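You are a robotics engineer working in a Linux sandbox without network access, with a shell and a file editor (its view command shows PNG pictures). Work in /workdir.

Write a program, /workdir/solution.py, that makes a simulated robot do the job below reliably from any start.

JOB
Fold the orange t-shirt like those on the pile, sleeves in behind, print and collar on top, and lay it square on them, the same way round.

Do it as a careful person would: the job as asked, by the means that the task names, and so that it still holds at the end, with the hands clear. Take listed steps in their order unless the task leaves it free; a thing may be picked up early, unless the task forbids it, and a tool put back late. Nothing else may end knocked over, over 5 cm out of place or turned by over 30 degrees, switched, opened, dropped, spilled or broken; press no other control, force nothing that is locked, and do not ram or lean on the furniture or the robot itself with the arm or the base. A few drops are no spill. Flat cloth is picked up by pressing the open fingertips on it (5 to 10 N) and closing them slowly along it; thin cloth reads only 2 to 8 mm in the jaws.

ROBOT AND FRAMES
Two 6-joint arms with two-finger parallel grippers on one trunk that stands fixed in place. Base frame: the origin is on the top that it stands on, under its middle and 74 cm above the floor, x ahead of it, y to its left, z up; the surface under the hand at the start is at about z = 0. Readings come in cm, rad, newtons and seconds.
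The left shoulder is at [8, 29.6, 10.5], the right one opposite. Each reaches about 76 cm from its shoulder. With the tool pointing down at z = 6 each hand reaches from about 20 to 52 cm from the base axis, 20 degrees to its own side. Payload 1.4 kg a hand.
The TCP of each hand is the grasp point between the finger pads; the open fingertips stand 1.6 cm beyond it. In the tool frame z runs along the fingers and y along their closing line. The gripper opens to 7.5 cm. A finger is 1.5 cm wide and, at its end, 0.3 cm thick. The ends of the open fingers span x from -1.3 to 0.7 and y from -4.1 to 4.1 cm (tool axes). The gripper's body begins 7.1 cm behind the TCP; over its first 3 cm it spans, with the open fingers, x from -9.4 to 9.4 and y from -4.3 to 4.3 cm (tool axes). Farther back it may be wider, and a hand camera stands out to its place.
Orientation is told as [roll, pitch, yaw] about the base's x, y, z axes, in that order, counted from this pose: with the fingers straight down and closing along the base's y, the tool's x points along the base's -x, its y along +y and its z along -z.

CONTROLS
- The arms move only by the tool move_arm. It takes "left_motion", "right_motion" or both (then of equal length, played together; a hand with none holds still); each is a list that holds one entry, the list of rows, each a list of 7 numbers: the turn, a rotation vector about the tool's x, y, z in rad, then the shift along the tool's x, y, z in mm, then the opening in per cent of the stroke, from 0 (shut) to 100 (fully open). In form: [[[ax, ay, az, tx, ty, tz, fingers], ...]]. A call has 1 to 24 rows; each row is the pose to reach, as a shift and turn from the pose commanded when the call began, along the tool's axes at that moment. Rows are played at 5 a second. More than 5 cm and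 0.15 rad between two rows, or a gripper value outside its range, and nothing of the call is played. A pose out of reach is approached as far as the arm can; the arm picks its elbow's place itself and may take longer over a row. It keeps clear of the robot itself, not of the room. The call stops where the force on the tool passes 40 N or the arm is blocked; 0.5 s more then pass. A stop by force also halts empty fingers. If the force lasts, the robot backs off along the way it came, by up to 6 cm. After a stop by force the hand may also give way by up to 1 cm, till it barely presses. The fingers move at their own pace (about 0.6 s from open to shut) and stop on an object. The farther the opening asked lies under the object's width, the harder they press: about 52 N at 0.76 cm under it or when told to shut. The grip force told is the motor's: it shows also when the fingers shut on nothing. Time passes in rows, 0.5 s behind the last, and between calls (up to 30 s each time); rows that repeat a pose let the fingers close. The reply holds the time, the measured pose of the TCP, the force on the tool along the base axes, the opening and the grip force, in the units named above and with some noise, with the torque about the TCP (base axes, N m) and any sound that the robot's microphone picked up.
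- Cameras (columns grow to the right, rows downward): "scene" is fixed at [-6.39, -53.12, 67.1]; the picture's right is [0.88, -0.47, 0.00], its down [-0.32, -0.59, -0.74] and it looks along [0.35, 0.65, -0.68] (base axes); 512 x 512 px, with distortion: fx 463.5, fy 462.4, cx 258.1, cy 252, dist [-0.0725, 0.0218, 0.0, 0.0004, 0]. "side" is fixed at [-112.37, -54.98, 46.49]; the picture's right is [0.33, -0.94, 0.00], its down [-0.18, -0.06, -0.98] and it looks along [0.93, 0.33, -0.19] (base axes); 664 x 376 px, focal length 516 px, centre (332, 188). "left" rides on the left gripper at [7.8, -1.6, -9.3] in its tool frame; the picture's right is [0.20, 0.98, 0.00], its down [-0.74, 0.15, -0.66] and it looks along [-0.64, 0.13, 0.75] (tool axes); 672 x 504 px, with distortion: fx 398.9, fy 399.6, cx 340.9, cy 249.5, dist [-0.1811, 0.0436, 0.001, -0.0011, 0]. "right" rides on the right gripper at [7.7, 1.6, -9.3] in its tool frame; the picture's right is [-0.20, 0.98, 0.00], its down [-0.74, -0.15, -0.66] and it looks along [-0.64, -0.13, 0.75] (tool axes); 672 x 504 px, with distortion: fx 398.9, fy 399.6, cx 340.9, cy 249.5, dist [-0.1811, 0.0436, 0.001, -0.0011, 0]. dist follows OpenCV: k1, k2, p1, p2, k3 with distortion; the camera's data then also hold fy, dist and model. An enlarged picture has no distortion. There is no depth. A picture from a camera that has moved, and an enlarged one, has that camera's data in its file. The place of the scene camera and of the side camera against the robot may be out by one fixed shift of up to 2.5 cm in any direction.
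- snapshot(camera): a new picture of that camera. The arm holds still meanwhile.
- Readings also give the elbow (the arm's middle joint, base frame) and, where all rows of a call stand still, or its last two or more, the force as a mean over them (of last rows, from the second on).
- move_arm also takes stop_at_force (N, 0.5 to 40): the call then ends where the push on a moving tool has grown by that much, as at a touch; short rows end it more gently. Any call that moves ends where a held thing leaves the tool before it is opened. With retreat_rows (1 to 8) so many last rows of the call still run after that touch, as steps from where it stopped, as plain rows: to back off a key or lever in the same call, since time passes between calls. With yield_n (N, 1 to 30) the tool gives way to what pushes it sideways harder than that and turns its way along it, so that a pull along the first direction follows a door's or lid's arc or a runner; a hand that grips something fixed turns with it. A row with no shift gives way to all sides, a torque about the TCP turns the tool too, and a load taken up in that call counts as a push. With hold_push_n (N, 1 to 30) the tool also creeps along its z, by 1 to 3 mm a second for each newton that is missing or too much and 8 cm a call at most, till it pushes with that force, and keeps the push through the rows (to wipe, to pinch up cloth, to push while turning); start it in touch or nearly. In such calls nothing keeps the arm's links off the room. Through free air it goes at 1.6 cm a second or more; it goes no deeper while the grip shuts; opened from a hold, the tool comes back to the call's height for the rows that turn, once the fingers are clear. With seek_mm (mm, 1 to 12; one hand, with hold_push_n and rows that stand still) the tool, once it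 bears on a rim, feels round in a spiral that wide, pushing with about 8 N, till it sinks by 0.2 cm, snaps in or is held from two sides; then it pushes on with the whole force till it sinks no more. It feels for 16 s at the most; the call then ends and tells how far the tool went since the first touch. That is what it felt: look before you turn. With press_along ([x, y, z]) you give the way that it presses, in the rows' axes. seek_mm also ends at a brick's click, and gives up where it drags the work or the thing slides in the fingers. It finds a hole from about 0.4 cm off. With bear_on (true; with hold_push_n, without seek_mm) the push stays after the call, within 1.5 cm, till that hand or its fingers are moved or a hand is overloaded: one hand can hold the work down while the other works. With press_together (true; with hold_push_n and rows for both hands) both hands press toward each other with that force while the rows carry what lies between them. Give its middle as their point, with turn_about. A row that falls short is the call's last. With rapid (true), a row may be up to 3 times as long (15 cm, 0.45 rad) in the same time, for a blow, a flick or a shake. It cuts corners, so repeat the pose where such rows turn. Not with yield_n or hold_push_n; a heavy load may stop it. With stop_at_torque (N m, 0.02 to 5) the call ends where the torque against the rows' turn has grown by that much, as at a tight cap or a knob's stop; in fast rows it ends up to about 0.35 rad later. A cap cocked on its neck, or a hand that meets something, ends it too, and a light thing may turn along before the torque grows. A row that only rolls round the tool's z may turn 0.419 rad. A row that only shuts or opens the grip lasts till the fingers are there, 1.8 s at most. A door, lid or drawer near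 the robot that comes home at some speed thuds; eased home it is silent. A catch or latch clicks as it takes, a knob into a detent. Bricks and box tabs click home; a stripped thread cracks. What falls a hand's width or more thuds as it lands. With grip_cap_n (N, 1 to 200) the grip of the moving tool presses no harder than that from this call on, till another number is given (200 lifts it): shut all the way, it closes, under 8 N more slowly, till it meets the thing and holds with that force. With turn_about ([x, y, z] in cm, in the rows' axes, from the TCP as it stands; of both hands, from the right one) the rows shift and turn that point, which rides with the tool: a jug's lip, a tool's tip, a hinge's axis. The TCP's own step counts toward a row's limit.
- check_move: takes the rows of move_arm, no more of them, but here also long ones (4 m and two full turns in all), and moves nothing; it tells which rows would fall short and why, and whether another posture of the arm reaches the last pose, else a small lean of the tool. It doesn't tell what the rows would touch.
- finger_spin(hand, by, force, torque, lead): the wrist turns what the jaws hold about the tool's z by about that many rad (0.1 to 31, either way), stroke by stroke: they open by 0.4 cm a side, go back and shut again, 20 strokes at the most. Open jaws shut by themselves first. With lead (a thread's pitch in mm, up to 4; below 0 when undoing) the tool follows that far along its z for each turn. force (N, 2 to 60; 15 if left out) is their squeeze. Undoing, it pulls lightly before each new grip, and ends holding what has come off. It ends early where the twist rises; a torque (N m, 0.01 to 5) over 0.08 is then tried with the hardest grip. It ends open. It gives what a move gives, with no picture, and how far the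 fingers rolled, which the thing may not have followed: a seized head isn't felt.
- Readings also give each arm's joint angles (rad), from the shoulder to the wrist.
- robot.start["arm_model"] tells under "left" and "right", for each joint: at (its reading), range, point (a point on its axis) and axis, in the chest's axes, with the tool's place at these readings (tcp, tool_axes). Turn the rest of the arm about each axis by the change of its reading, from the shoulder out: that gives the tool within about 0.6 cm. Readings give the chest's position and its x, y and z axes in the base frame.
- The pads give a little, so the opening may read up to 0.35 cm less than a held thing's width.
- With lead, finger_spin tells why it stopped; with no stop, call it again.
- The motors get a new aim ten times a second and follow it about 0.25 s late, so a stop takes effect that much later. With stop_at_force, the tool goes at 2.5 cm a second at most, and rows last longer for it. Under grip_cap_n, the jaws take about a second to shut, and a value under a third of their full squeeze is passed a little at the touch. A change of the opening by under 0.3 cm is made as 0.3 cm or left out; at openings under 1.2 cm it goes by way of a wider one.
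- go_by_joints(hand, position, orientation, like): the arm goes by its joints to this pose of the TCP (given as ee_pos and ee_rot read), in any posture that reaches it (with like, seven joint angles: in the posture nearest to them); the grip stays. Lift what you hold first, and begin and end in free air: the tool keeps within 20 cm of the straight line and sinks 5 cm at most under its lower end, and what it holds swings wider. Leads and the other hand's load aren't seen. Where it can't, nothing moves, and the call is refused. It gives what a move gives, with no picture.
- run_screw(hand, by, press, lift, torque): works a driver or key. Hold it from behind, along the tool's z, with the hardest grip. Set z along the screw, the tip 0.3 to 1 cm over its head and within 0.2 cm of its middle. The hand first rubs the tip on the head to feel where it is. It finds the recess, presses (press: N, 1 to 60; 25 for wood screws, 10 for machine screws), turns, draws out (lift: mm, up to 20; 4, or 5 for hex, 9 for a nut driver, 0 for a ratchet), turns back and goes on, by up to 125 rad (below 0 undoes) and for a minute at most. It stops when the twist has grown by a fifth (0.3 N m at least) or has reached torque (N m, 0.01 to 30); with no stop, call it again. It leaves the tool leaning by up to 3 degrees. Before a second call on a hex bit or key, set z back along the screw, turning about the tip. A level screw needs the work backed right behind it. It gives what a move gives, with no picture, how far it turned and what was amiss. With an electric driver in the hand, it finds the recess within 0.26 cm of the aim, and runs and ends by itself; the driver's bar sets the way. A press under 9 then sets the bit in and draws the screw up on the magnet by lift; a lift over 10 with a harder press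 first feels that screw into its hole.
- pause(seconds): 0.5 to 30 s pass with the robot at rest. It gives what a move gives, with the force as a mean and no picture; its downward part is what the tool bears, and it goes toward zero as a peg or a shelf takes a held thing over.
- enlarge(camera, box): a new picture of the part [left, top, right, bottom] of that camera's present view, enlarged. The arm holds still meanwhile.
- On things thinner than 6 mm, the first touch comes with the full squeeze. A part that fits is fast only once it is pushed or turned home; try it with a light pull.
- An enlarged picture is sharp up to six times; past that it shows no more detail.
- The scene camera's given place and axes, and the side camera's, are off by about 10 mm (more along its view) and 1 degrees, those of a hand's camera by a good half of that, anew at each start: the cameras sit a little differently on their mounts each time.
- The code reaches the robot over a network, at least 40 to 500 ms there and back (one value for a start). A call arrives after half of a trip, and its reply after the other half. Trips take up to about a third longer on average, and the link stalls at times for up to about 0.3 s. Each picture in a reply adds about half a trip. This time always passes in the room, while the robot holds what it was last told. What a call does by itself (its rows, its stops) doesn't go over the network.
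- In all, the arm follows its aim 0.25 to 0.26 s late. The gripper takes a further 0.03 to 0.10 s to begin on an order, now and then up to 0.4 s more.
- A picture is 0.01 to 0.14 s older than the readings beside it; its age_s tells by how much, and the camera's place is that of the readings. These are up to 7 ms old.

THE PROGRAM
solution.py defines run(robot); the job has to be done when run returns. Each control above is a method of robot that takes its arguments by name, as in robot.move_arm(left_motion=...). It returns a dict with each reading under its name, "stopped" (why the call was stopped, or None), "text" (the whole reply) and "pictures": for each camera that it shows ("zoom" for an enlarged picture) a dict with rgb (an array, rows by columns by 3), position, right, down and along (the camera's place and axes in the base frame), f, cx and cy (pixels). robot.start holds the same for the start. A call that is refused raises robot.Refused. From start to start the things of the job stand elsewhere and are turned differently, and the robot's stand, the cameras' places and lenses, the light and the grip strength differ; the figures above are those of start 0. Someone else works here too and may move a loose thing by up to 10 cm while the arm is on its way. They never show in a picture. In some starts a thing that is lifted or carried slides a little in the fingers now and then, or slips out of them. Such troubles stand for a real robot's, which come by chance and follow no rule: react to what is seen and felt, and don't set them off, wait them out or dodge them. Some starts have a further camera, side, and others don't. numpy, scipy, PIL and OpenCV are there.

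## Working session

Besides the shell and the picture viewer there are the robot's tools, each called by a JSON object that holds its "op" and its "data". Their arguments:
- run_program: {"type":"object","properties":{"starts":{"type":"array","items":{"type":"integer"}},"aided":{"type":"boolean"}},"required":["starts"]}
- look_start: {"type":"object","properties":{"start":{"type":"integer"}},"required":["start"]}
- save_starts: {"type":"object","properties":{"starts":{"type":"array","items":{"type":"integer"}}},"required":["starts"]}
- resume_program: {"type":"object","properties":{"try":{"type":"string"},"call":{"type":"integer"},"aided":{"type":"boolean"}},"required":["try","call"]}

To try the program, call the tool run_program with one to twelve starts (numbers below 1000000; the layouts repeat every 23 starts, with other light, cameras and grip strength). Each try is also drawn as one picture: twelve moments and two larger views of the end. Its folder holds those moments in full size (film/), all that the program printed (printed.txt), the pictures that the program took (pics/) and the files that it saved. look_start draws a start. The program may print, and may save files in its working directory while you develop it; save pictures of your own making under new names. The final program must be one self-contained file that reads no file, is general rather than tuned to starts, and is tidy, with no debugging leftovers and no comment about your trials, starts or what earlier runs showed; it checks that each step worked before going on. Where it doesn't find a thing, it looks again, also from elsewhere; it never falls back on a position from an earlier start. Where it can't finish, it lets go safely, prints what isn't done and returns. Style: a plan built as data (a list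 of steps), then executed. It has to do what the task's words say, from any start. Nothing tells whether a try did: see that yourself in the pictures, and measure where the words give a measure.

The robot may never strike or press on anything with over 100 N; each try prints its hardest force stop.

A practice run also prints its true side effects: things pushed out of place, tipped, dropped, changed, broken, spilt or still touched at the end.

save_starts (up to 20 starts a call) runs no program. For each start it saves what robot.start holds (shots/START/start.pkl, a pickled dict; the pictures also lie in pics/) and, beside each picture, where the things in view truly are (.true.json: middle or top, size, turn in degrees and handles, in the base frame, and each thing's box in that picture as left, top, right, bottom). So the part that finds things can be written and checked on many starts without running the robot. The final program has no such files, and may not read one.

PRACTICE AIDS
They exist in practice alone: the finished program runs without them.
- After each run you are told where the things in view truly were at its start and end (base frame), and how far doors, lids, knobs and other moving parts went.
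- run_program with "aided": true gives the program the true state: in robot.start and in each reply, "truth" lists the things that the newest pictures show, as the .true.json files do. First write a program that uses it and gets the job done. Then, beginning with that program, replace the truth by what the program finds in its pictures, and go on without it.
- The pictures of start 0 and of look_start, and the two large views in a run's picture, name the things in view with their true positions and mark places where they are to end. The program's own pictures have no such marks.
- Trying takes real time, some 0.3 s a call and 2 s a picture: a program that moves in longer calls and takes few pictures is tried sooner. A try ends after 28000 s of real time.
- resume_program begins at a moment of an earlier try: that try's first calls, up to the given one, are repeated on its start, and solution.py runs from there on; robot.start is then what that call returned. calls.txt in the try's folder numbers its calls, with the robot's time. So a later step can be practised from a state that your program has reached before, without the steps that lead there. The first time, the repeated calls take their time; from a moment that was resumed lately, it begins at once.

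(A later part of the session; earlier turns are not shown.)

```bash
cd /workdir && cat src/p8_moves.py src/p9_places.py
```

```text
# ---------------------------------------------------------------- the moves of folding
# Each gives sets of grips to choose from. The side that is folded first is the one at positive "out".

BITE, SMOOTH_SLIDE, HALF_FOLD_HEIGHT = 2.8, 2.2, 11.0
FOLD_LINE_MIDDLE, FOLD_LINE_SPAN, FOLD_LINE_DROPS = 22.3, 40.5, (26.0, 36.5)


def either_way(grips):
    return [dict(zip(hands, grips)) for hands in (HANDS, HANDS[::-1])]


def end_grip(shirt, end, height=0.0):
    return Grip(end, shirt.inward(end), bite=3.2, slack=0.8, opening=4.5, height=height, advance=0.02 if height else 0.35)


def fold_line_grips(shirt, side, width):
    """Pairs of grips at the hem and the shoulder of a side, each with whether both lie on its fold line."""
    corner, (out, up) = side_ends(shirt, side)[0], side.axes

    def ridge(edge, inward):
        return Grip(shirt.nearest(edge) + 2.5 * inward, -out, bite=2.0, slack=0.5, advance=0.02)

    shoulder = ridge(side.on_table([width / 2 + 0.9, 44.7]), -up)
    hem = [corner - distance * out for distance in (HEM_CORNER[0] + 0.3 - width / 2, 13.0)]
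    if all(np.linalg.norm(shirt.nearest(point) - point) < 0.6 + 0.2 * np.linalg.norm(point - corner) for point in hem):
        yield (ridge(hem[0], up), shoulder), True
    yield (Grip(corner, shirt.inward(corner) + up, bite=3.0, slack=0.7), shoulder), False


def lay_out(grips, goal, drops, span=0.0, widest=None, trail=0.0):
    """Hang cloth up by one or two grips, given by hand, and lay it down toward a line.

    Under each grip it hangs down by one of the drops; two hands draw it taut, to the widest span at most.
    Its lower end trails some way over the table."""
    points, top = [grip.point for grip in grips.values()], max(drops)
    turn = wrap(goal.collar - bearing(points[-1] - points[0])) if span else 0.0
    grips = {hand: copy.copy(grip) for hand, grip in grips.items()}
    for grip, up, drop in zip(grips.values(), (-span / 2, span / 2), drops):
        grip.widest = widest
        grip.path = [stop(grip.point, 12 + 6 * grip.height, give=3, speed=18)] + [
            stop(goal.on_table([out, up]), z, turn, lean * goal.axes[0], give, speed) for out, z, lean, give, speed in (
                (6 - drop, top + 7, 0, 5, 25), (-5.5 - drop, top + 3.5 - trail, -0.2, 2.0, 15),
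                (-2 - min(drop, 0.68 * top), 0.68 * top, -0.3, 1.5, 18),
                (-4.5, 9, -0.5, 1.0, 20), (-1.2, 4, -0.7, 1.0, 13), (-1.2, 1.5, -0.8, 0.7, 12))]
    return [grips]


def folding(edge, inward, start, goal, land, splay=np.zeros(2), highest=99.0):
    """The grip that folds cloth over without pulling at the rest of it; the pinch ends as its mirror image."""
    back, top = unit(start - goal), min(0.425 * (np.linalg.norm(start - goal) + land), highest)
    turn, behind = -2 * wrap(bearing(inward) - bearing(-back)), inward - 2 * (inward @ back) * back
    return Grip(edge, inward, [stop(start, 2.5, speed=10),
                               stop(start - top * back, top, 0.35 * turn, splay, 0.9, 16),
                               stop(goal + (top - land) * back, top, 0.65 * turn, splay + 0.2 * behind, 0.5, 12),
                               stop(goal, land, turn, splay + 0.45 * behind, 0.3, 12)], -behind)


def side_fold(shape, folds, corners):
    """Take the hem corner and the sleeve's end of the side that is still out, draw it smooth and fold it in."""
    def grip(corner, smooth, shift, slant, aside):
        held = mirrored(smooth) + [0, aside] + BITE * heading(slant)
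        return folding(corner + aside * shape.axes[1], heading(slant) @ shape.axes,
                       shape.on_table(held), shape.on_table(mirrored(held) + shift), 1.3)

    hems = [grip(corners[0], HEM_CORNER - [0.3, -0.3], [-0.9 - 2 * folds[0], -0.4], slant, 3.0 * (0.8 - slant))
            for slant in (0.15, 0.7)]
    sleeves = [grip(corners[1], SLEEVE_END - [1.0, 0.7], [-1.7 - 2 * folds[1], 0.6], slant, 0.0) for slant in (0.1, -0.6)]
    return [option for grips in itertools.product(hems, sleeves) for option in either_way(grips)]


def half_fold(strip, length, corners):
    """Take a strip's shoulders and lay them on its hem, by a way so low that the sleeves cannot swing out."""
    def grip(corner, sign, slant):
        way = -np.array([sign * np.sin(slant), np.cos(slant)])
        edge = strip.on_shirt(corner) + 3.0 * (0.8 - slant) * np.array([-0.92 * sign, 0.4])
        held = edge + BITE * way
        return folding(strip.on_table(edge), way @ strip.axes, strip.on_table(held),
                       strip.on_table([held[0] + 0.6 * sign, length - held[1] - 2.5]), 2.0, -0.4 * sign * strip.axes[0],
                       HALF_FOLD_HEIGHT)

    choices = [[grip(corner, sign, slant) for slant in (0.2, 0.75)] for corner, sign in zip(corners, (-1, 1))]
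    return [option for grips in itertools.product(*choices) for option in either_way(grips)]


def folded(strip, length=LENGTH):
    """The axes of the packet that a strip becomes: from the middle of its fold, out to its left."""
    return Placement(strip.on_table([0, length / 2]), strip.collar + np.pi, -1)


def packet_grip(edge, inward, path, away, bite, height, thickness):
    """The grip that takes all layers of a packet at its side."""
    return Grip(edge, inward, path, away, bite, 0.3, bite + 1.5, height + 0.3, 0.08 if height else 0.12, thickness=thickness)


def part_way(shape, goal, pivot, share):
    """The placement at some share of the way to another, for which a point of the shirt goes straight."""
    collar = shape.collar + share * wrap(goal.collar - shape.collar)
    place = (1 - share) * shape.on_table(pivot) + share * goal.on_table(pivot)
    return Placement(Placement(place, collar, shape.sense).on_table(-pivot), collar, shape.sense)


def drag(shape, handles, goal, height=0.0):
    """Slide flat cloth to another place by handles: points of its rim, with the way into the cloth."""
    turn, middle, grips = wrap(goal.collar - shape.collar), handles[:, :2].mean(0), []
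    for handle in handles:
        inward, path = unit(handle[2:]), []
        for share, z in ((0.15, 1.8), (0.4, 2.0), (0.7, 2.0), (0.95, 1.8), (1.0, 0.6)):
            path.append(stop(part_way(shape, goal, middle, share).on_table(handle[:2] + (3.0 if height else 2.2) * inward),
                             1.15 * height + z, share * turn, speed=10))
        hold = shape.on_table(handle[:2]), inward @ shape.axes, path, -(0.3 if height else 1.0) * inward @ goal.axes
        grips.append(packet_grip(*hold, 4.0, height, 0.27 + 0.01 * handle[1]) if height else Grip(*hold, slack=0.5))
    return either_way(grips)


def delivery(packet, corners, goal, top, bite):
    """Take all layers of a packet near its open corners, hang it up and lay it down from its fold on."""
    turn, grips = wrap(goal.collar - packet.collar), {}
    for hand, corner in zip(HANDS, corners):
        inward = unit(np.array([-SIDE[hand], -0.2]))
        (out, hang), splay = packet.on_shirt(corner) + (bite - 1.0) * inward, -0.4 * SIDE[hand]
        path = [stop(packet.on_table([out, share * hang]), z, 0, [splay, lean] @ packet.axes, give, 12)
                for share, z, lean, give in ((0.9, 0.4 * hang, 0.1, 1), (0.6, 0.85 * hang, 0.3, 2), (0.4, hang + 5, 0.4, 4))]
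        for middle in (PASSAGE * [1, np.sign(goal.origin[1])] if goal.origin[0] < PASSAGE[1, 0]
                       else [(packet.on_table([0, 0.4 * hang]) + goal.origin) / 2]):
            halfway = Placement(middle, packet.collar + turn / 2, packet.sense)
            path.append(stop(halfway.on_table([out, 0]), top + hang + 5, turn / 2, [splay, 0.4] @ halfway.axes, 6, 16))
        path += [stop(goal.on_table([out, up]), top + z, turn, [splay, lean] @ goal.axes, give, speed)
                 for up, z, lean, give, speed in (
                     (1.0, hang + 4, 0.4, 2, 16), (2.5, hang - 1, 0.4, 0.6, 7), (0.55 * hang, 0.65 * hang, 0.4, 0.6, 10),
                     (0.9 * hang, 0.35 * hang, 0.4, 0.6, 10), (hang + 1.0, 3.0, 0.3, 0.5, 8), (hang + 0.8, 1.2, 0.2, 0.5, 8))]
        grips[hand] = packet_grip(corner, inward @ packet.axes, path, -inward @ goal.axes, bite, 0.0, 0.45)
        grips[hand].grain = at_height(packet.axes[1], 0.0)
    return [grips]


# ---------------------------------------------------------------- choosing where to work
# The costs take one placement or many at once.

def placements(cost, random, near=None, count=4):
    """Placements that cost little and differ from each other, as (cost, placement), the best first."""
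    def placed(poses):
        return Placement(poses[..., :2], poses[..., 2], poses[..., 3])

    if near:
        poses = random.normal([*near.on_table([0, 15]), near.collar, near.sense], [12, 12, 0.8, 0], (4000, 4))
        poses[:, :2] -= 15 * heading(poses[:, 2])
    else:
        poses = np.c_[random.uniform([-5, -45, -np.pi], [65, 45, np.pi], (8000, 3)), random.choice([-1, 1], 8000)]
    costs, share = cost(placed(poses)), len(poses) // 40
    for spread in (3.0, 2.0, 1.0):
        more = np.repeat(poses[np.argsort(costs)[:share]], 8, 0)
        more += spread * random.normal(size=more.shape) * [1, 1, 0.04, 0]
        poses, costs, share = np.r_[poses, more], np.r_[costs, cost(placed(more))], 2 * share // 3
    for _ in range(count):
        best = poses[costs.argmin()]
        yield costs.min(), placed(best)
        costs = costs + 999 * (np.linalg.norm((poses - best) * [1, 1, 25, 9], axis=1) < 4.0)


def pair_awkwardness(room, first, second, heights=0.0):
    """The awkwardness of two tracks, with each given to the hand that suits it."""
    return np.minimum(room.awkwardness(first, second, heights), room.awkwardness(second, first, heights))


def lay_out_cost(room, goal, hands, span, drop):
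    """For laying out cloth that hangs `drop` cm down from one or two hands."""
    heights = np.array([drop + 1, drop / 2, 3])
    tracks = {hand: goal.on_table([[-drop, up], [-drop / 2, up], [0, up]]) for hand, up in zip(hands, (-span / 2, span / 2))}
    covered = goal.on_table(np.concatenate([box(np.clip(span, 16, 34), -drop, 0), box(span + 6, -4, 1)])[:, ::-1])
    if len(hands) == 2:
        return room.overlap(covered) + room.awkwardness(**tracks, heights=heights)
    return room.overlap(covered) + room.strain(hands[0], tracks[hands[0]], heights).sum(-1)


def packet_cost(room, packet, width):
    """For taking a packet near its open corners. A hand that is to swing behind the robot starts with its wrist wound back."""
    grips, hand = np.array([[width / 2, PACKET_HOLD], [width / 2 - 3, 8.0]]), nearest_hand(room.pile.centre)
    wound = SIDE[hand] * wrap(packet.collar - bearing(packet.on_table(grips[0] * [SIDE[hand], 1]) - ARM_BASE[hand]))
    turn = 0.85 - wound if room.pile.centre[0] < 0 else np.abs(wrap(packet.collar - room.pile.collar)) - 1.2
    return (room.awkwardness(packet.on_table(grips), packet.on_table(mirrored(grips)), [0, 22])
            + 30.0 * soft_excess(turn, 0.15) ** 2)


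def strip_cost(room, strip, width):
    """For the half fold and for the grip after it."""
    track = np.array([[width / 2 - 1.5, up] for up in (LENGTH - 2, LENGTH / 2, 1.5)])
    return (pair_awkwardness(room, strip.on_table(track), strip.on_table(mirrored(track)), [0, 20, 0.3])
            + np.sqrt(1 + packet_cost(room, folded(strip), width)))


def half_open(width):
    """Points on and in the shirt with its first side folded in."""
    return np.concatenate([np.minimum(PATTERN[::4], [width / 2, 99]), box(14, 6, 40) - [3, 0]])


def free_tracks(shape, width):
    """The tracks of the hem corner and of the sleeve's end when the second side is folded in."""
    return [shape.on_table(mirrored([corner, [width / 2, up]])) for corner, up in ((HEM_CORNER, 2), (SLEEVE_END, 42))]


def spread_cost(room, shape, width, hands):
    """For laying the shirt out by hem and shoulder, held in these hands, folding its other side and turning its collar to the robot."""
    tracks = (shape.on_table([[out + width / 2, up] for out in (-4 - drop, -26, -10, 0)])
              for up, drop in zip((2, 42), FOLD_LINE_DROPS))
    return (room.awkwardness(**dict(zip(hands, tracks)), heights=[39, 25, 13, 2])
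            + 1.5 * room.awkwardness(**dict(zip(hands, free_tracks(shape, width))))
            + room.overlap(shape.on_table(half_open(width))) + 3.0 * np.abs(wrap(shape.collar - np.pi)))


def drags(room, shirt, shape, handles, cost, random, care):
    """Places that cost less, to which flat cloth can be drawn past the pile without pushing any of it, as (handles, goal)."""
    rim = shape.on_shirt(shirt.spaced_rim(16))

    def onto_pile(goal, pair):
        stages = (part_way(shape, goal, handles[list(pair), :2].mean(0), share) for share in np.linspace(0.12, 0.88, 6))
        return np.maximum(1.5 - np.min([room.pile.distance(stage.on_table(rim)).min(-1) for stage in stages], 0), 0)

    def total(goal, pair):
        stages = [part_way(shape, goal, handles[list(pair), :2].mean(0), share).on_table(handles[:, :2])
                  for share in (0.0, 0.33, 0.67, 1.0)]
        start, end = stages[0], stages[-1]
        way = np.linalg.norm(end - start, axis=-1)
        pulled = np.maximum(*(((end - start) * unit((start + end)[..., [index], :] - start - end + 1e-9)).sum(-1)
                              for index in pair))
        pushed = np.delete(np.maximum(0.85 * way - pulled, 0), pair, -1)
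        tracks = (np.stack([stage[..., index, :] for stage in stages], -2) for index in pair)
        return (cost(goal) + pair_awkwardness(room, *tracks, [0, 1, 1, 1]) + care * (pushed ** 2).sum(-1)
                + 3.0 * onto_pile(goal, pair) ** 2 + 0.1 * way.max(-1))

    pairs = sorted(itertools.combinations(range(len(handles)), 2),
                   key=lambda pair: pair_awkwardness(room, *shape.on_table(handles[list(pair), :2])[:, None]))
    found = [(value, handles[list(pair)], goal) for pair in pairs[:14]
             for value, goal in placements(lambda goal: total(goal, pair), random, shape) if onto_pile(goal, pair) < 3.0]
    return [entry[1:] for entry in sorted(found, key=lambda entry: entry[0])[:12]]


def square_on(pile, size):
    return Placement(pile.centre - size[1] / 2 * pile.axes[1], pile.collar, -1)


def landing(pile, size, shift):
    """Where to lay the packet: on the pile but for a shift, or as near to that as both arms come."""
    def within_reach(turn):
        goal = square_on(Pile(pile.centre + shift, pile.collar + turn, pile.size, pile.top), size)
        wished = goal.origin.copy()
        for hand, (up, reach, round_mast) in itertools.product(HANDS, ((2.3, 76.3, [-22.4, 8.5]), (PACKET_HOLD, 77.5, [-14.8, 8.5]))):
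            tip = goal.on_table([SIDE[hand] * (size[0] / 2 - 3.7), up])
            out, across = tip - ARM_BASE[hand], np.array([1, -SIDE[hand]])
            goal.origin -= max(np.linalg.norm(out) - reach, 0) * unit(out)
            if tip[0] < 0 < pile.centre[1] * across[1]:
                goal.origin += np.maximum(round_mast - tip * across, 0) * across
        return ((goal.origin - wished) ** 2).sum() + 130.0 * turn ** 2, goal

    return min(map(within_reach, np.linspace(-0.5, 0.5, 41)), key=lambda choice: choice[0])[1]
```

```bash
cd /workdir && cat src/pa_steps.py
```

```text
# ---------------------------------------------------------------- the steps
# A step proposes moves, the best first. Each is given as its sets of grips, the points that the
# shirt should cover after it, and what is known of the job once it has been made.

class Job:
    """The robot, and what is known of the room and the shirt."""

    def __init__(self, robot):
        self.room = Room()
        self.arms = Arms(robot, self.room)
        self.eyes = Eyes(robot, self.arms)
        self.random = np.random.default_rng(0)
        self.free_place, self.last_held = np.array([25.0, 0.0]), np.array([[25.0, 0.0]])
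        self.shirt = self.form = self.shape = self.width = self.places = self.hands = self.packet = None
        self.tries = self.untangled = self.laid = 0
        self.side_on_top, self.kept, self.height, self.balked = False, False, 0.4, []

    def explore(self):
        middle = survey(self.arms, self.eyes)
        self.choose_places()
        self.look(ring(middle, 16.0))

    def choose_places(self):
        """Measure the pile, and find the places beside it where the shirt can be spread and folded."""
        self.find_pile_again()
        self.width = self.width or self.room.pile.size[0] - 1.5
        places = sorted(((*place, hands) for hands in (HANDS, HANDS[::-1]) for place in placements(
            lambda shape: spread_cost(self.room, shape, self.width, hands), self.random)), key=lambda place: place[0])
        self.places, self.hands = [place for place in places if place[0] < places[0][0] + 16.0], places[0][2]
        self.free_place = places[0][1].on_table([-3, LENGTH / 2])

    def find_pile_again(self, beside=None):
        pile = self.room.pile
        for margin in (0.0, 14.0):
            views = self.eyes.close_ups(Pile(pile.centre, pile.collar, pile.size + margin, pile.top))
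            found = find_pile(views, Grid(pile.centre, 30, 0.25), pile.top, beside)
            if found and (not self.width or np.abs(found.size - pile.size).max() < 1.0):
                self.room.pile = found
                return

    def look(self, expected):
        """See how the shirt lies: where it is expected, else anywhere on the table, else on the pile."""
        for points in () if self.packet else (expected, ring(self.free_place, 36.0)):
            with contextlib.suppress(Failure):
                self.shirt = self.eyes.outline(points, self.height)
                if has_moved(self.room.pile, self.shirt.views):
                    self.choose_places()
                    self.shirt = self.eyes.outline(points, self.height)
                return
        pile = self.room.pile
        shift = self.shape.origin - square_on(pile, self.packet.size).origin if self.packet else np.zeros(2)
        stack = Pile(pile.centre + shift / 2, pile.collar, pile.size + np.abs(pile.axes @ shift) + 1.0, pile.top + 1.3)
        self.shirt = Outline(self.eyes.close_ups(stack), Grid(stack.centre, 32, 0.25), None, stack.top)

    def moves(self, proposals):
        """The proposals that are possible, as moves, but for those that take hold where it went wrong twice."""
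        for options, covered, known in proposals:
            move = possible(self.room, options)
            if move and all(sum(np.linalg.norm(grip.point - point) < 3.0 for point in self.balked) < 2
                            for grip in move.grips.values()):
                yield move, covered, known

    def attempt(self, proposals):
        """Make the first move that is possible and look at the outcome; tell whether there was one."""
        for move, covered, known in self.moves(proposals):
            try:
                self.last_held = perform(self.arms, move)
                vars(self).update(known, balked=[])
            except NoWay:
                continue
            except Failure as failure:
                print(f"A move had to be broken off: {failure}.")
                self.balked = self.balked[-6:] + [grip.point for grip in move.grips.values()]
                with contextlib.suppress(Failure):
                    let_go(self.arms, self.free_place)
                covered = self.shirt.rim[::25]
            self.look(covered)
            return True
        return False


def string_out(job):
    """Draw the shirt out by one of its ends."""
    shirt, room = job.shirt, job.room
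    ends = sorted((point for _, point in shirt.corners()[:7]),
                  key=lambda point: job.random.normal() - np.linalg.norm(point - shirt.centre)
                  - 0.3 * np.linalg.norm(point - job.last_held, axis=1).min())
    height = room.pile.top if shirt.height > room.pile.top else 0.0
    for end in room.pile.centre + job.random.uniform(-5.0, 5.0, (3, 2)) @ room.pile.axes if height else ends:
        for hand in sorted(HANDS, key=lambda hand: room.strain(hand, end)):
            def cost(goal):
                return (lay_out_cost(room, goal, [hand], 0.0, 48.0)
                        + pair_awkwardness(room, goal.on_table([[2, 0], [-3, 0]]), goal.on_table([[-49, 4], [-49, -4]])))

            for _, goal in placements(cost, job.random, count=2):
                yield lay_out({hand: end_grip(shirt, end, height)}, goal, [45.0]), goal.on_table(box(18, -52, 4)[:, ::-1]), {}


def stretch(job):
    """Lay the shirt out by two points of its rim that lie far apart, so that what hung down can be taken next.

    That leads to its sleeves' ends and then to a diagonal, whose sleeve should be in the hand that suits the work place."""
    room, shirt = job.room, job.shirt
    corners = [(min(angle, 1.3), point, np.linalg.norm(point - job.last_held, axis=1) < 8.0)
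               for angle, point in shirt.corners()[:7]]
    choices = []
    for first, second in itertools.permutations(corners, 2):
        ends, span, kept = dict(zip(job.hands, (first[1], second[1]))), np.linalg.norm(first[1] - second[1]), first[2] | second[2]
        stale = (first[2].any() and second[2].any()) or (job.untangled > 3 and (kept & job.kept).any())
        if span > 22 and room.awkwardness(ends["left"][None], ends["right"][None]) < 40:
            choices.append((span + 4.0 * (first[0] + second[0]) + 3.0 * second[2].any() - 19.0 * stale
                            + job.random.normal(), span, ends, kept))
    for _, span, ends, kept in sorted(choices, key=lambda choice: -choice[0])[:6]:
        span = np.clip(span + 3.0, 42.0, 51.0)

        def cost(goal):
            far = (goal.on_table([[-1, sign * span / 2], [-31, sign * 12]]) for sign in (-1, 1))
            return lay_out_cost(room, goal, job.hands, span, 35.0) + 0.7 * room.awkwardness(**dict(zip(job.hands, far)))

        for _, goal in placements(cost, job.random, count=2):
            yield (lay_out({hand: end_grip(shirt, end) for hand, end in ends.items()}, goal, [34.5, 34.5], span, 56.0),
                   goal.on_table(box(52, -38, 4)[:, ::-1]), {"kept": kept})


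def lay_by_side(job, side):
    """Lay the shirt out at a work place by the hem and the shoulder of one side, which folds that side in.

    The side falls onto the shirt's upper face if the shirt is turned over on the way. A place loses favour with each use."""
    for grips, on_line in fold_line_grips(job.shirt, side, job.width):
        for _, goal, hands in sorted(job.places, key=lambda place: place[0] + 8.0 * (place[1].sense == side.sense)):
            line = Placement(goal.on_table([job.width / 2, FOLD_LINE_MIDDLE]), goal.collar, goal.sense)
            on_top = on_line and goal.sense != side.sense
            places = [(cost + 0.7 * (place is goal), place, pair) for cost, place, pair in job.places]
            yield (lay_out(dict(zip(hands, grips)), line, FOLD_LINE_DROPS, FOLD_LINE_SPAN, 44.5 if on_line else 49.0, 6.0),
                   goal.on_table(half_open(job.width)), {"side_on_top": on_top, "places": places})


def fetch(job, pair):
    """Draw the shirt over the table till the hands can take it at a point of its hem and one of its shoulder."""
    room, shirt = job.room, job.shirt
    shape = Placement(shirt.centre, 0.0, 1)
    handles = np.array([[*shape.on_shirt(point), *shape.axes @ shirt.inward(point)] for point in shirt.spaced_rim(9)])

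    def cost(goal):
        ends = [goal.on_table(shape.on_shirt(point) + 2.0 * heading(np.arange(3) * 2.1)) for point in pair]
        return (np.min([room.awkwardness(**dict(zip(hands, ends))) for hands in {place[2] for place in job.places}], 0)
                + room.overlap(goal.on_table(handles[:, :2])))

    for held, goal in drags(room, shirt, shape, handles, cost, job.random, 0.3):
        if cost(goal) < 0.5 * cost(shape) and effort(room, drag(shape, held, goal)) < 2 * SMOOTH_SLIDE:
            yield drag(shape, held, goal), goal.on_table(1.1 * handles[:, :2])


UNTANGLING = [string_out] * 2 + [stretch] * 3


def spread(job):
    """Untangle the shirt till one of its sides lies open, and lay it out by that."""
    if job.packet:
        job.packet = None
        job.look(ring(job.room.pile.centre, 24.0))
    loose = {"height": 0.4, "side_on_top": False}
    if job.shirt.height > job.room.pile.top:
        yield from ((*proposal[:2], {**loose, "laid": 0, "untangled": 1}) for proposal in string_out(job))
        return
    least = np.interp(job.laid, [0, 1, 2, 3, 7, 8], [0.58, 0.63, 0.7, 0.75, 0.8, 1.0])
    sides = [(score, side) for score, side in open_sides(job.shirt) if score > least]
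    for _, side in sides:
        for options, covered, known in lay_by_side(job, side):
            yield options, covered, {**loose, **known, "laid": job.laid + 1, "untangled": 0}
    for score, side in sides:
        if score > 0.68:
            for proposal in fetch(job, [grip.point for grip in next(fold_line_grips(job.shirt, side, job.width))[0]]):
                yield *proposal, {**loose, "laid": job.laid + 0.5}
    first = job.untangled if job.shirt.area > 550 or job.untangled < 3 else 0
    for index in (first % len(UNTANGLING), 2 * (UNTANGLING[first % len(UNTANGLING)] is string_out)):
        for options, covered, known in UNTANGLING[index](job):
            yield options, covered, {**loose, **known, "laid": 0, "untangled": index + 1}


def here_or_elsewhere(job, next_move, easy, covered, handles, cost, care):
    """The next move where the cloth lies, or first a slide by two of some handles to where it comes more easily."""
    room, form, handles = job.room, job.form, np.array(handles, float)
    handles[:, :2] = [form.shape.on_shirt(job.shirt.nearest(point)) for point in form.shape.on_table(handles[:, :2])]

    def effort_at(place):
        moved = Form(place, form.size, place.on_table(form.shape.on_shirt(np.array(form.handles))))
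        return min((move.cost for move, _, _ in job.moves([next_move(moved)])), default=np.inf)

    def way(place, other):
        return np.linalg.norm(place.on_table(handles[:, :2]) - other.on_table(handles[:, :2]), axis=-1).mean(-1)

    def overlap(place):
        return room.overlap(place.on_table(covered))

    def targets():
        """Easy places as soon as they are found, then the others that are better than the present one."""
        better = []
        for _, place in placements(lambda place: cost(place) + overlap(place) + 0.25 * way(place, form.shape),
                                   job.random, form.shape, 24):
            value = effort_at(place) + 0.1 * overlap(place)
            if value < enough:
                yield place
            elif value < here:
                better.append((value, place))
        yield from (place for _, place in sorted(better, key=lambda entry: entry[0]))

    here, enough, rough = effort_at(form.shape) - 0.6, easy + 1.5 * job.tries, []
    for target in itertools.islice(targets(), 4 if here > enough else 0):
        for pair, goal in drags(room, job.shirt, form.shape, handles, lambda goal: 3.0 * way(goal, target) + overlap(goal),
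                                job.random, care):
            if way(goal, target) < 0.85 * way(form.shape, target):
                slide = drag(form.shape, pair, goal), goal.on_table(1.15 * covered - 0.15 * covered.mean(0)), {"shape": goal}
                rough.append((effort(room, slide[0]), slide))
                if rough[-1][0] < SMOOTH_SLIDE:
                    yield rough.pop()[1]
    yield from (slide for value, slide in sorted(rough, key=lambda entry: entry[0]) if value < min(here - 2.5, 5.0))
    yield next_move(form)


def fold_side(job):
    def fold(form):
        lines = job.width / 2 + 0.6 * (job.width / 2 - form.size)
        return side_fold(form.shape, lines, form.handles), form.shape.on_table(box(25, -2, 49)), {"laid": 0, "untangled": 0}

    handles = [[job.width / 2, 4, -1, 0], [job.width / 2, 39, -1, 0], [0, 0, 0, 1], [-11, 0, 0, 1],
               [-16.5, 12, 1, 0], [-9, 45.5, 0.4, -1], [-19, 40.5, 0.5, -0.9]]
    return here_or_elsewhere(job, fold, 2.6, half_open(job.width), handles,
                             lambda goal: pair_awkwardness(job.room, *free_tracks(goal, job.width)), 2.0)


def fold_in_half(job):
    width, length = job.form.size

    def fold(strip):
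        packet = folded(strip.shape, length)
        return (half_fold(strip.shape, length, strip.handles), packet.on_table(box(27, -3, 27)),
                {"shape": packet, "height": 1.3, "untangled": 0})

    handles = [[sign * width / 2, up, -sign, 0] for up in (4, length - 7) for sign in (-1, 1)]
    return here_or_elsewhere(job, fold, 2.0, box(width, 0, length), handles, lambda goal: strip_cost(job.room, goal, width), 1.0)


def deliver(job):
    packet, size = job.form.shape, job.form.size
    job.find_pile_again(as_pile(packet, size, 2.0))
    pile = job.room.pile
    handles = [[sign * (size[0] / 2 - 0.8 * way), up, -sign, way] for up, way in ((0, 2), (PACKET_HOLD, 0)) for sign in (-1, 1)]
    for shortfall in (0.0, 1.5, 3.0):
        goal = landing(pile, size, shortfall * unit(job.free_place - pile.centre) - 0.6 * pile.axes[1])

        def carry(form):
            return (delivery(form.shape, form.handles, goal, pile.top, 5.2 if job.balked else 4.8), None,
                    {"packet": job.form, "shape": goal, "tries": 0})

        yield from here_or_elsewhere(job, carry, 3.0, box(size[0], 0, size[1]), handles,
                                     lambda place: packet_cost(job.room, place, size[0]), 1.0)


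NUDGE_HANDLES = [(sign * out, up, -sign * across, along) for sign in (-1, 1) for out, up, across, along in (
    (0.25, 0.0, 0, 1), (0.5, 0.15, 1, 0), (0.5, 0.33, 1, 0), (0.5, 0.5, 1, 0), (0.5, 0.65, 1, 0), (0.5, 0.8, 1, -0.2))]


def nudges(packet, size, pile):
    """Pulls at one point of the packet's rim, first those that bring all its corners nearest to the pile's."""
    goal, middle, gyration = square_on(pile, size), np.array([0, size[1] / 2]), 0.4 * size.mean()
    wanted = np.r_[goal.on_table(middle) - packet.on_table(middle), gyration * wrap(goal.collar - packet.collar)]
    pulls = []
    for (out, up, *inward), aslant in itertools.product(NUDGE_HANDLES, (0.7, 1.3)):
        handle = size * [out, up]
        lever = (handle - middle) @ packet.axes / gyration
        effect = np.array([[1, 0], [0, 1], [-lever[1], lever[0]]])
        ways = heading(bearing(lever) + np.array([-aslant, aslant])).T
        shares, left_over = optimize.nnls(effect @ ways, wanted)
        if left_over < 0.8 * np.linalg.norm(wanted):
            pulls.append((left_over + aslant, np.r_[handle, inward], effect @ ways @ shares))
    for _, handle, motion in sorted(pulls, key=lambda pull: pull[0]):
        collar = packet.collar + motion[2] / gyration
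        moved = Placement(packet.on_table(middle) + motion[:2] - middle[1] * heading(collar), collar, packet.sense)
        yield drag(packet, handle[None], moved, pile.top), None, {"shape": moved}


def square_up(job):
    return nudges(job.form.shape, job.form.size, job.room.pile)


def is_half_open(job):
    return as_half_open(job.shirt, job.width, np.interp(job.laid, [3, 5], [0.83, 0.77])) if job.side_on_top else None


def is_strip(job):
    return as_strip(job.shirt, job.shape, job.width)


def is_packet(job):
    return None if job.shirt.height > job.room.pile.top else as_packet(job.shirt, job.shape, job.room.pile.size + BULK)


def is_stacked(job):
    return as_stacked(job.shirt, job.shape, job.packet, job.room.pile) if job.packet else None


def is_square(job):
    """The packet if it is smooth, has the pile's size and edges, and is not worth another pull."""
    form, pile = is_stacked(job), job.room.pile
    if not form:
        return None

    def miss(size):
        return np.abs((form.handles - square_on(pile, size).on_table(CORNERS * size)) @ pile.axes.T).max()

    marks = at_height(form.shape.on_table(form.marks), pile.top + 2.5)
    overhang = pile.distance(job.shirt.rim_at([1.0, pile.top - 1.0, pile.top + 1.5])).min(0).max()
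    if (not is_smooth(job.shirt.views, form.shape, form.size, marks)
            or max(miss(pile.size + BULK), np.abs(form.size - pile.size - BULK).max(), overhang - 0.5) > 2.3):
        return None
    askew = miss(form.size) > 1.7 + 0.3 * job.tries
    return None if askew and any(job.moves(nudges(form.shape, form.size, pile))) else form
```

```bash
cd /workdir && python -c "import black" 2>&1 | tail -1; python -c "import pyflakes" 2>&1 | tail -1; cat ed.py; cat dry2.py | head -60; awk 'length>120' src/p[1-9a-b]_*.py | wc -l; awk 'length>120 {print FILENAME":"FNR": "$0}' src/p[1-9a-b]_*.py | cut -c5-
```

```text
ModuleNotFoundError: No module named 'black'
ModuleNotFoundError: No module named 'pyflakes'
import glob
def F(n): return glob.glob('/workdir/src/%s*.py'%n)[0]
def sub(n,a,b):
    f=F(n); s=open(f).read(); assert a in s,(f,a); open(f,'w').write(s.replace(a,b))
def between(n,a,b,new):
    f=F(n); s=open(f).read(); i=s.index(a); j=s.index(b,i) if b else len(s); open(f,'w').write(s[:i]+new+s[j:])
# whole-program dry run with a kinematic robot and scripted shapes:  dry2.py layout seed
import os,sys; os.makedirs('/tmp/dry/%s'%sys.argv[1],exist_ok=True); os.chdir('/tmp/dry/%s'%sys.argv[1]); os.system('rm -f *')
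import fake,solution as S,numpy as np,pickle,time,rooms
from solution import Placement,heading,PATTERN,inside
k=int(sys.argv[1]); rng=np.random.default_rng(int(sys.argv[2])); rb=fake.Fake(k); R=rooms.room_of(k); W=19.0
def cached(n,place):
    o=pickle.load(open('/workdir/cache/009_start%s.pkl'%n,'rb')); return place(o['rim'][::5])
c=np.array(rb.start['truth'][0]['centre'][:2]); st={'poly':cached('2_look0',lambda r:r-r.mean(0)+c),'gear':None,'P':None}
def noisy(P,s=1.0):
    c=P.on_table([0,15]); a=P.collar+s*0.05*rng.normal(); return Placement(c+s*1.2*rng.normal(size=2)-15*heading(a),a,P.sense)
def cm(views,grid,h,pile=None):
    m=inside(st['poly'],grid.points)
    if h>4: m|=R.pile.distance(grid.points)<0
    if st['gear'] is not None: m&=np.linalg.norm(grid.points-st['gear'],axis=-1)>4
    return 1.0*m,np.ones(m.shape,bool)
S.cloth_map=cm; S.find_marks=lambda v,sh,h:S.at_height(st['P'].on_table([[0,7.5],[0,21.5]]),h) if st.get('sh') is PACK else None; S.crease_area=lambda *a:0; S.find_pile=lambda *a:None
S.Outline.rim_at=lambda s,h:np.array([s.rim]*len(h))
def survey(arms,eyes): vars(arms.room).update(vars(R)); return c
S.survey=survey
STRIP=np.clip(PATTERN,[-W/2,-9],[W/2,99]); PACK=S.CORNERS*[W+1.5,22.8]; last={}
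for n in "lay_out side_fold half_fold drag delivery".split():
    def g(*a,f=getattr(S,n),n=n): o=f(*a); [setattr(q,'last',(n,a)) for G in o for q in G.values()]; o.name=n+'/'+sys._getframe(1).f_code.co_name; return o
    setattr(S,n,g)
perform=S.perform
def perf(arms,move):
    res=perform(arms,move); n,a=next(iter(move.grips.values())).last; gear=None; P=st['P']; sh=st.get('sh')
    if n=='lay_out':
        P=noisy(a[1]); f=rng.choice([-1,1])
        if len(a[0])==1: sh=cached('2_look1',lambda r:(r-r.mean(0))[:,::-1]-[24,0])
        elif a[2] is S.FOLD_LINE_DROPS: P=Placement(P.on_table([-W/2,-22.3]),P.collar,P.sense); sh=np.minimum(PATTERN,[W/2,99]); st['up']=not st.get('up',rng.random()<.5); gear=[-3,25] if st['up'] else None
        elif rng.random()<0.6: sh=(PATTERN-[5,18])@np.array([[.641,.767],[-.767,.641]])*[1,f]; sh=sh[sh[:,0]<1]
        else: sh=np.minimum(PATTERN[:,::-1]-[36,0],[1,99])
    if n=='side_fold': sh=STRIP
    if n=='half_fold': P=noisy(S.folded(P),.7); sh=PACK
    if n=='drag': sh=a[0].on_shirt(st['poly']) if a[0].collar==0 else sh; P=noisy(a[2],.4)
    if n=='delivery': P=noisy(a[2],1.5)
    if sh is PACK: gear=[0,7.5]
    st.update(P=P,sh=sh,poly=P.on_table(sh),gear=None if gear is None else P.on_table(gear)); return res
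S.perform=perf
S.MOST_MOVES=18; t=time.time(); S.run(rb); print(open('brief.txt').read() if len(sys.argv)>3 else 'L%d '%k+' '.join(l.split()[1].split('/')[l.split()[1].startswith('lay_out')]+':'+l.split('after ')[1].split()[0] if l.startswith('  >') else l.strip() for l in open('brief.txt') if not l.startswith(('LOOK','   ok','   wid','   pile','SURV','   TRUE','   span','   sides'))),round(time.time()-t))
47
p2_motion.py:49:         near, far = (np.interp(heights, [0, 1, 28, 50, 62], limits) for limits in ([18, 14, 20, 24, 26], [50, 70, 72, 66, 56]))
p2_motion.py:53:                     22 - np.linalg.norm(points - ARM_BASE[OTHER[hand]], axis=-1), 4 - points[..., 0] - 0.5 * np.abs(points[..., 1]),
p2_motion.py:246:             choices = [self.curves(hand, starts[hand], goals[hand], openings[hand], spread)[:150 if len(goals) == 1 else 12]
p2_motion.py:247:                        if hand in goals else [(0.0, None, balls_of(hand, starts[hand], min(self.opening[hand], openings[hand])))]
p2_motion.py:249:             pairs = [(left, right, arms_crowding(left[2], right[2], 2.0)) for left, right in itertools.product(*choices)]
p2_motion.py:271:         parked = {hand: {hand: self.parking(hand, balls_of(other, np.linspace(self.joints[other], goals[other], 5)), RADII)}
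p3_pictures.py:101:             fingers = full(shrunk(fingers, 7)) | grown(full(grown(fingers, 8)) & (red < np.where(orange, 0.25, 0.55) * light), 4)
p5_eyes.py:102:         scores.append(mean_under(np.abs(distance - 4.9) < 0.6, *cloth) + mean_under(distance < 3.6, 1 - cloth[0], cloth[1]) - 1)
p5_eyes.py:245:         view.sort_pixels(np.concatenate([balls_of(hand, joints[hand])[own[hand]:] for hand in HANDS] + [TRUNK_BALLS[:, :3]]),
p5_eyes.py:286:             return joints, cost + 3.0 * np.average(hidden, 1, weights) + self.arms.room.crowding(balls, 10.0, 2.5), hidden
p5_eyes.py:398:     spots = [middle + [20, 0]] + [base + 30 * way for base in ARM_BASE.values() for way in heading(np.arange(8) * np.pi / 4)]
p5_eyes.py:402:         wanted = (room.clearance(grid.points) > 3) * (~seen + 3.0 * (cloth > 0.5) * (np.linalg.norm(grid.points - middle, axis=-1) > 18))
p6_shape.py:110:         if score > 0.58 and all(side.sense != other.sense and abs(wrap(side.collar - other.collar)) < 0.6 for _, other in sides):
p6_shape.py:159:     return Form(shape, size, [shirt.tip(shape.on_table([sign * size[0] / 2, size[1] - 2.0]), [0.75 * sign, 0.65] @ shape.axes)
p6_shape.py:167:     return max((sign * shape.on_shirt(shirt.free_rim)[:, 0]).max(initial=0) - np.median(sign * out[midway & (sign * out > 0)])
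p6_shape.py:197:         """The axes and the size for a place, a turn, and how far the sides, the fold and the open end have grown out."""
p7_grip.py:32:         counts = np.maximum(np.linalg.norm(steps[..., :3], axis=-1) / 6, np.abs(steps[..., 3]) / 0.3).max(1).astype(int) + 1
p7_grip.py:41:         yaws = np.unwrap(bearing(np.concatenate([stops[:1], stages])[..., :2] - [ARM_BASE[hand] for hand in paths]), axis=0)
p7_grip.py:99:             step = np.linalg.solve(matrix + motion.T @ motion, (slopes @ misfits[0][..., None]).ravel() + moved @ motion)
p7_grip.py:117:         turns, leans = (values.ravel() for values in np.meshgrid(np.linspace(-1, 1, 5), np.radians(np.arange(-48, 49, 4))))
p7_grip.py:141:     for pair in itertools.product(*([grip.postures(hand, room, half) for half in (0, 1)] for hand, grip in grips.items())):
p7_grip.py:157:         choices = sorted(((cost, postures, grips) for grips in options for cost, postures in pinch_choices(room, grips)),
p7_grip.py:236:     """Open the fingers a little and draw them out of the cloth: backward, along a level way for each hand, and then up."""
p8_moves.py:15:     return Grip(end, shirt.inward(end), bite=3.2, slack=0.8, opening=4.5, height=height, advance=0.02 if height else 0.35)
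p8_moves.py:69:     sleeves = [grip(corners[1], SLEEVE_END - [1.0, 0.7], [-1.7 - 2 * folds[1], 0.6], slant, 0.0) for slant in (0.1, -0.6)]
p8_moves.py:94:     return Grip(edge, inward, path, away, bite, 0.3, bite + 1.5, height + 0.3, 0.08 if height else 0.12, thickness=thickness)
p8_moves.py:110:             path.append(stop(part_way(shape, goal, middle, share).on_table(handle[:2] + (3.0 if height else 2.2) * inward),
p8_moves.py:124:                 for share, z, lean, give in ((0.9, 0.4 * hang, 0.1, 1), (0.6, 0.85 * hang, 0.3, 2), (0.4, hang + 5, 0.4, 4))]
p8_moves.py:131:                      (1.0, hang + 4, 0.4, 2, 16), (2.5, hang - 1, 0.4, 0.6, 7), (0.55 * hang, 0.65 * hang, 0.4, 0.6, 10),
p8_moves.py:132:                      (0.9 * hang, 0.35 * hang, 0.4, 0.6, 10), (hang + 1.0, 3.0, 0.3, 0.5, 8), (hang + 0.8, 1.2, 0.2, 0.5, 8))]
p9_places.py:35:     tracks = {hand: goal.on_table([[-drop, up], [-drop / 2, up], [0, up]]) for hand, up in zip(hands, (-span / 2, span / 2))}
p9_places.py:43:     """For taking a packet near its open corners. A hand that is to swing behind the robot starts with its wrist wound back."""
p9_places.py:69:     """For laying the shirt out by hem and shoulder, held in these hands, folding its other side and turning its collar to the robot."""
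p9_places.py:78:     """Places that cost less, to which flat cloth can be drawn past the pile without pushing any of it, as (handles, goal)."""
p9_places.py:100:              for value, goal in placements(lambda goal: total(goal, pair), random, shape) if onto_pile(goal, pair) < 3.0]
p9_places.py:113:         for hand, (up, reach, round_mast) in itertools.product(HANDS, ((2.3, 76.3, [-22.4, 8.5]), (PACKET_HOLD, 77.5, [-14.8, 8.5]))):
pa_steps.py:95:                         + pair_awkwardness(room, goal.on_table([[2, 0], [-3, 0]]), goal.on_table([[-49, 4], [-49, -4]])))
pa_steps.py:98:                 yield lay_out({hand: end_grip(shirt, end, height)}, goal, [45.0]), goal.on_table(box(18, -52, 4)[:, ::-1]), {}
pa_steps.py:104:     That leads to its sleeves' ends and then to a diagonal, whose sleeve should be in the hand that suits the work place."""
pa_steps.py:110:         ends, span, kept = dict(zip(job.hands, (first[1], second[1]))), np.linalg.norm(first[1] - second[1]), first[2] | second[2]
pa_steps.py:130:     The side falls onto the shirt's upper face if the shirt is turned over on the way. A place loses favour with each use."""
pa_steps.py:136:             yield (lay_out(dict(zip(hands, grips)), line, FOLD_LINE_DROPS, FOLD_LINE_SPAN, 44.5 if on_line else 49.0, 6.0),
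pa_steps.py:212:         for pair, goal in drags(room, job.shirt, form.shape, handles, lambda goal: 3.0 * way(goal, target) + overlap(goal),
pa_steps.py:215:                 slide = drag(form.shape, pair, goal), goal.on_table(1.15 * covered - 0.15 * covered.mean(0)), {"shape": goal}
pa_steps.py:226:         return side_fold(form.shape, lines, form.handles), form.shape.on_table(box(25, -2, 49)), {"laid": 0, "untangled": 0}
pa_steps.py:243:     return here_or_elsewhere(job, fold, 2.0, box(width, 0, length), handles, lambda goal: strip_cost(job.room, goal, width), 1.0)
pa_steps.py:250:     handles = [[sign * (size[0] / 2 - 0.8 * way), up, -sign, way] for up, way in ((0, 2), (PACKET_HOLD, 0)) for sign in (-1, 1)]
```

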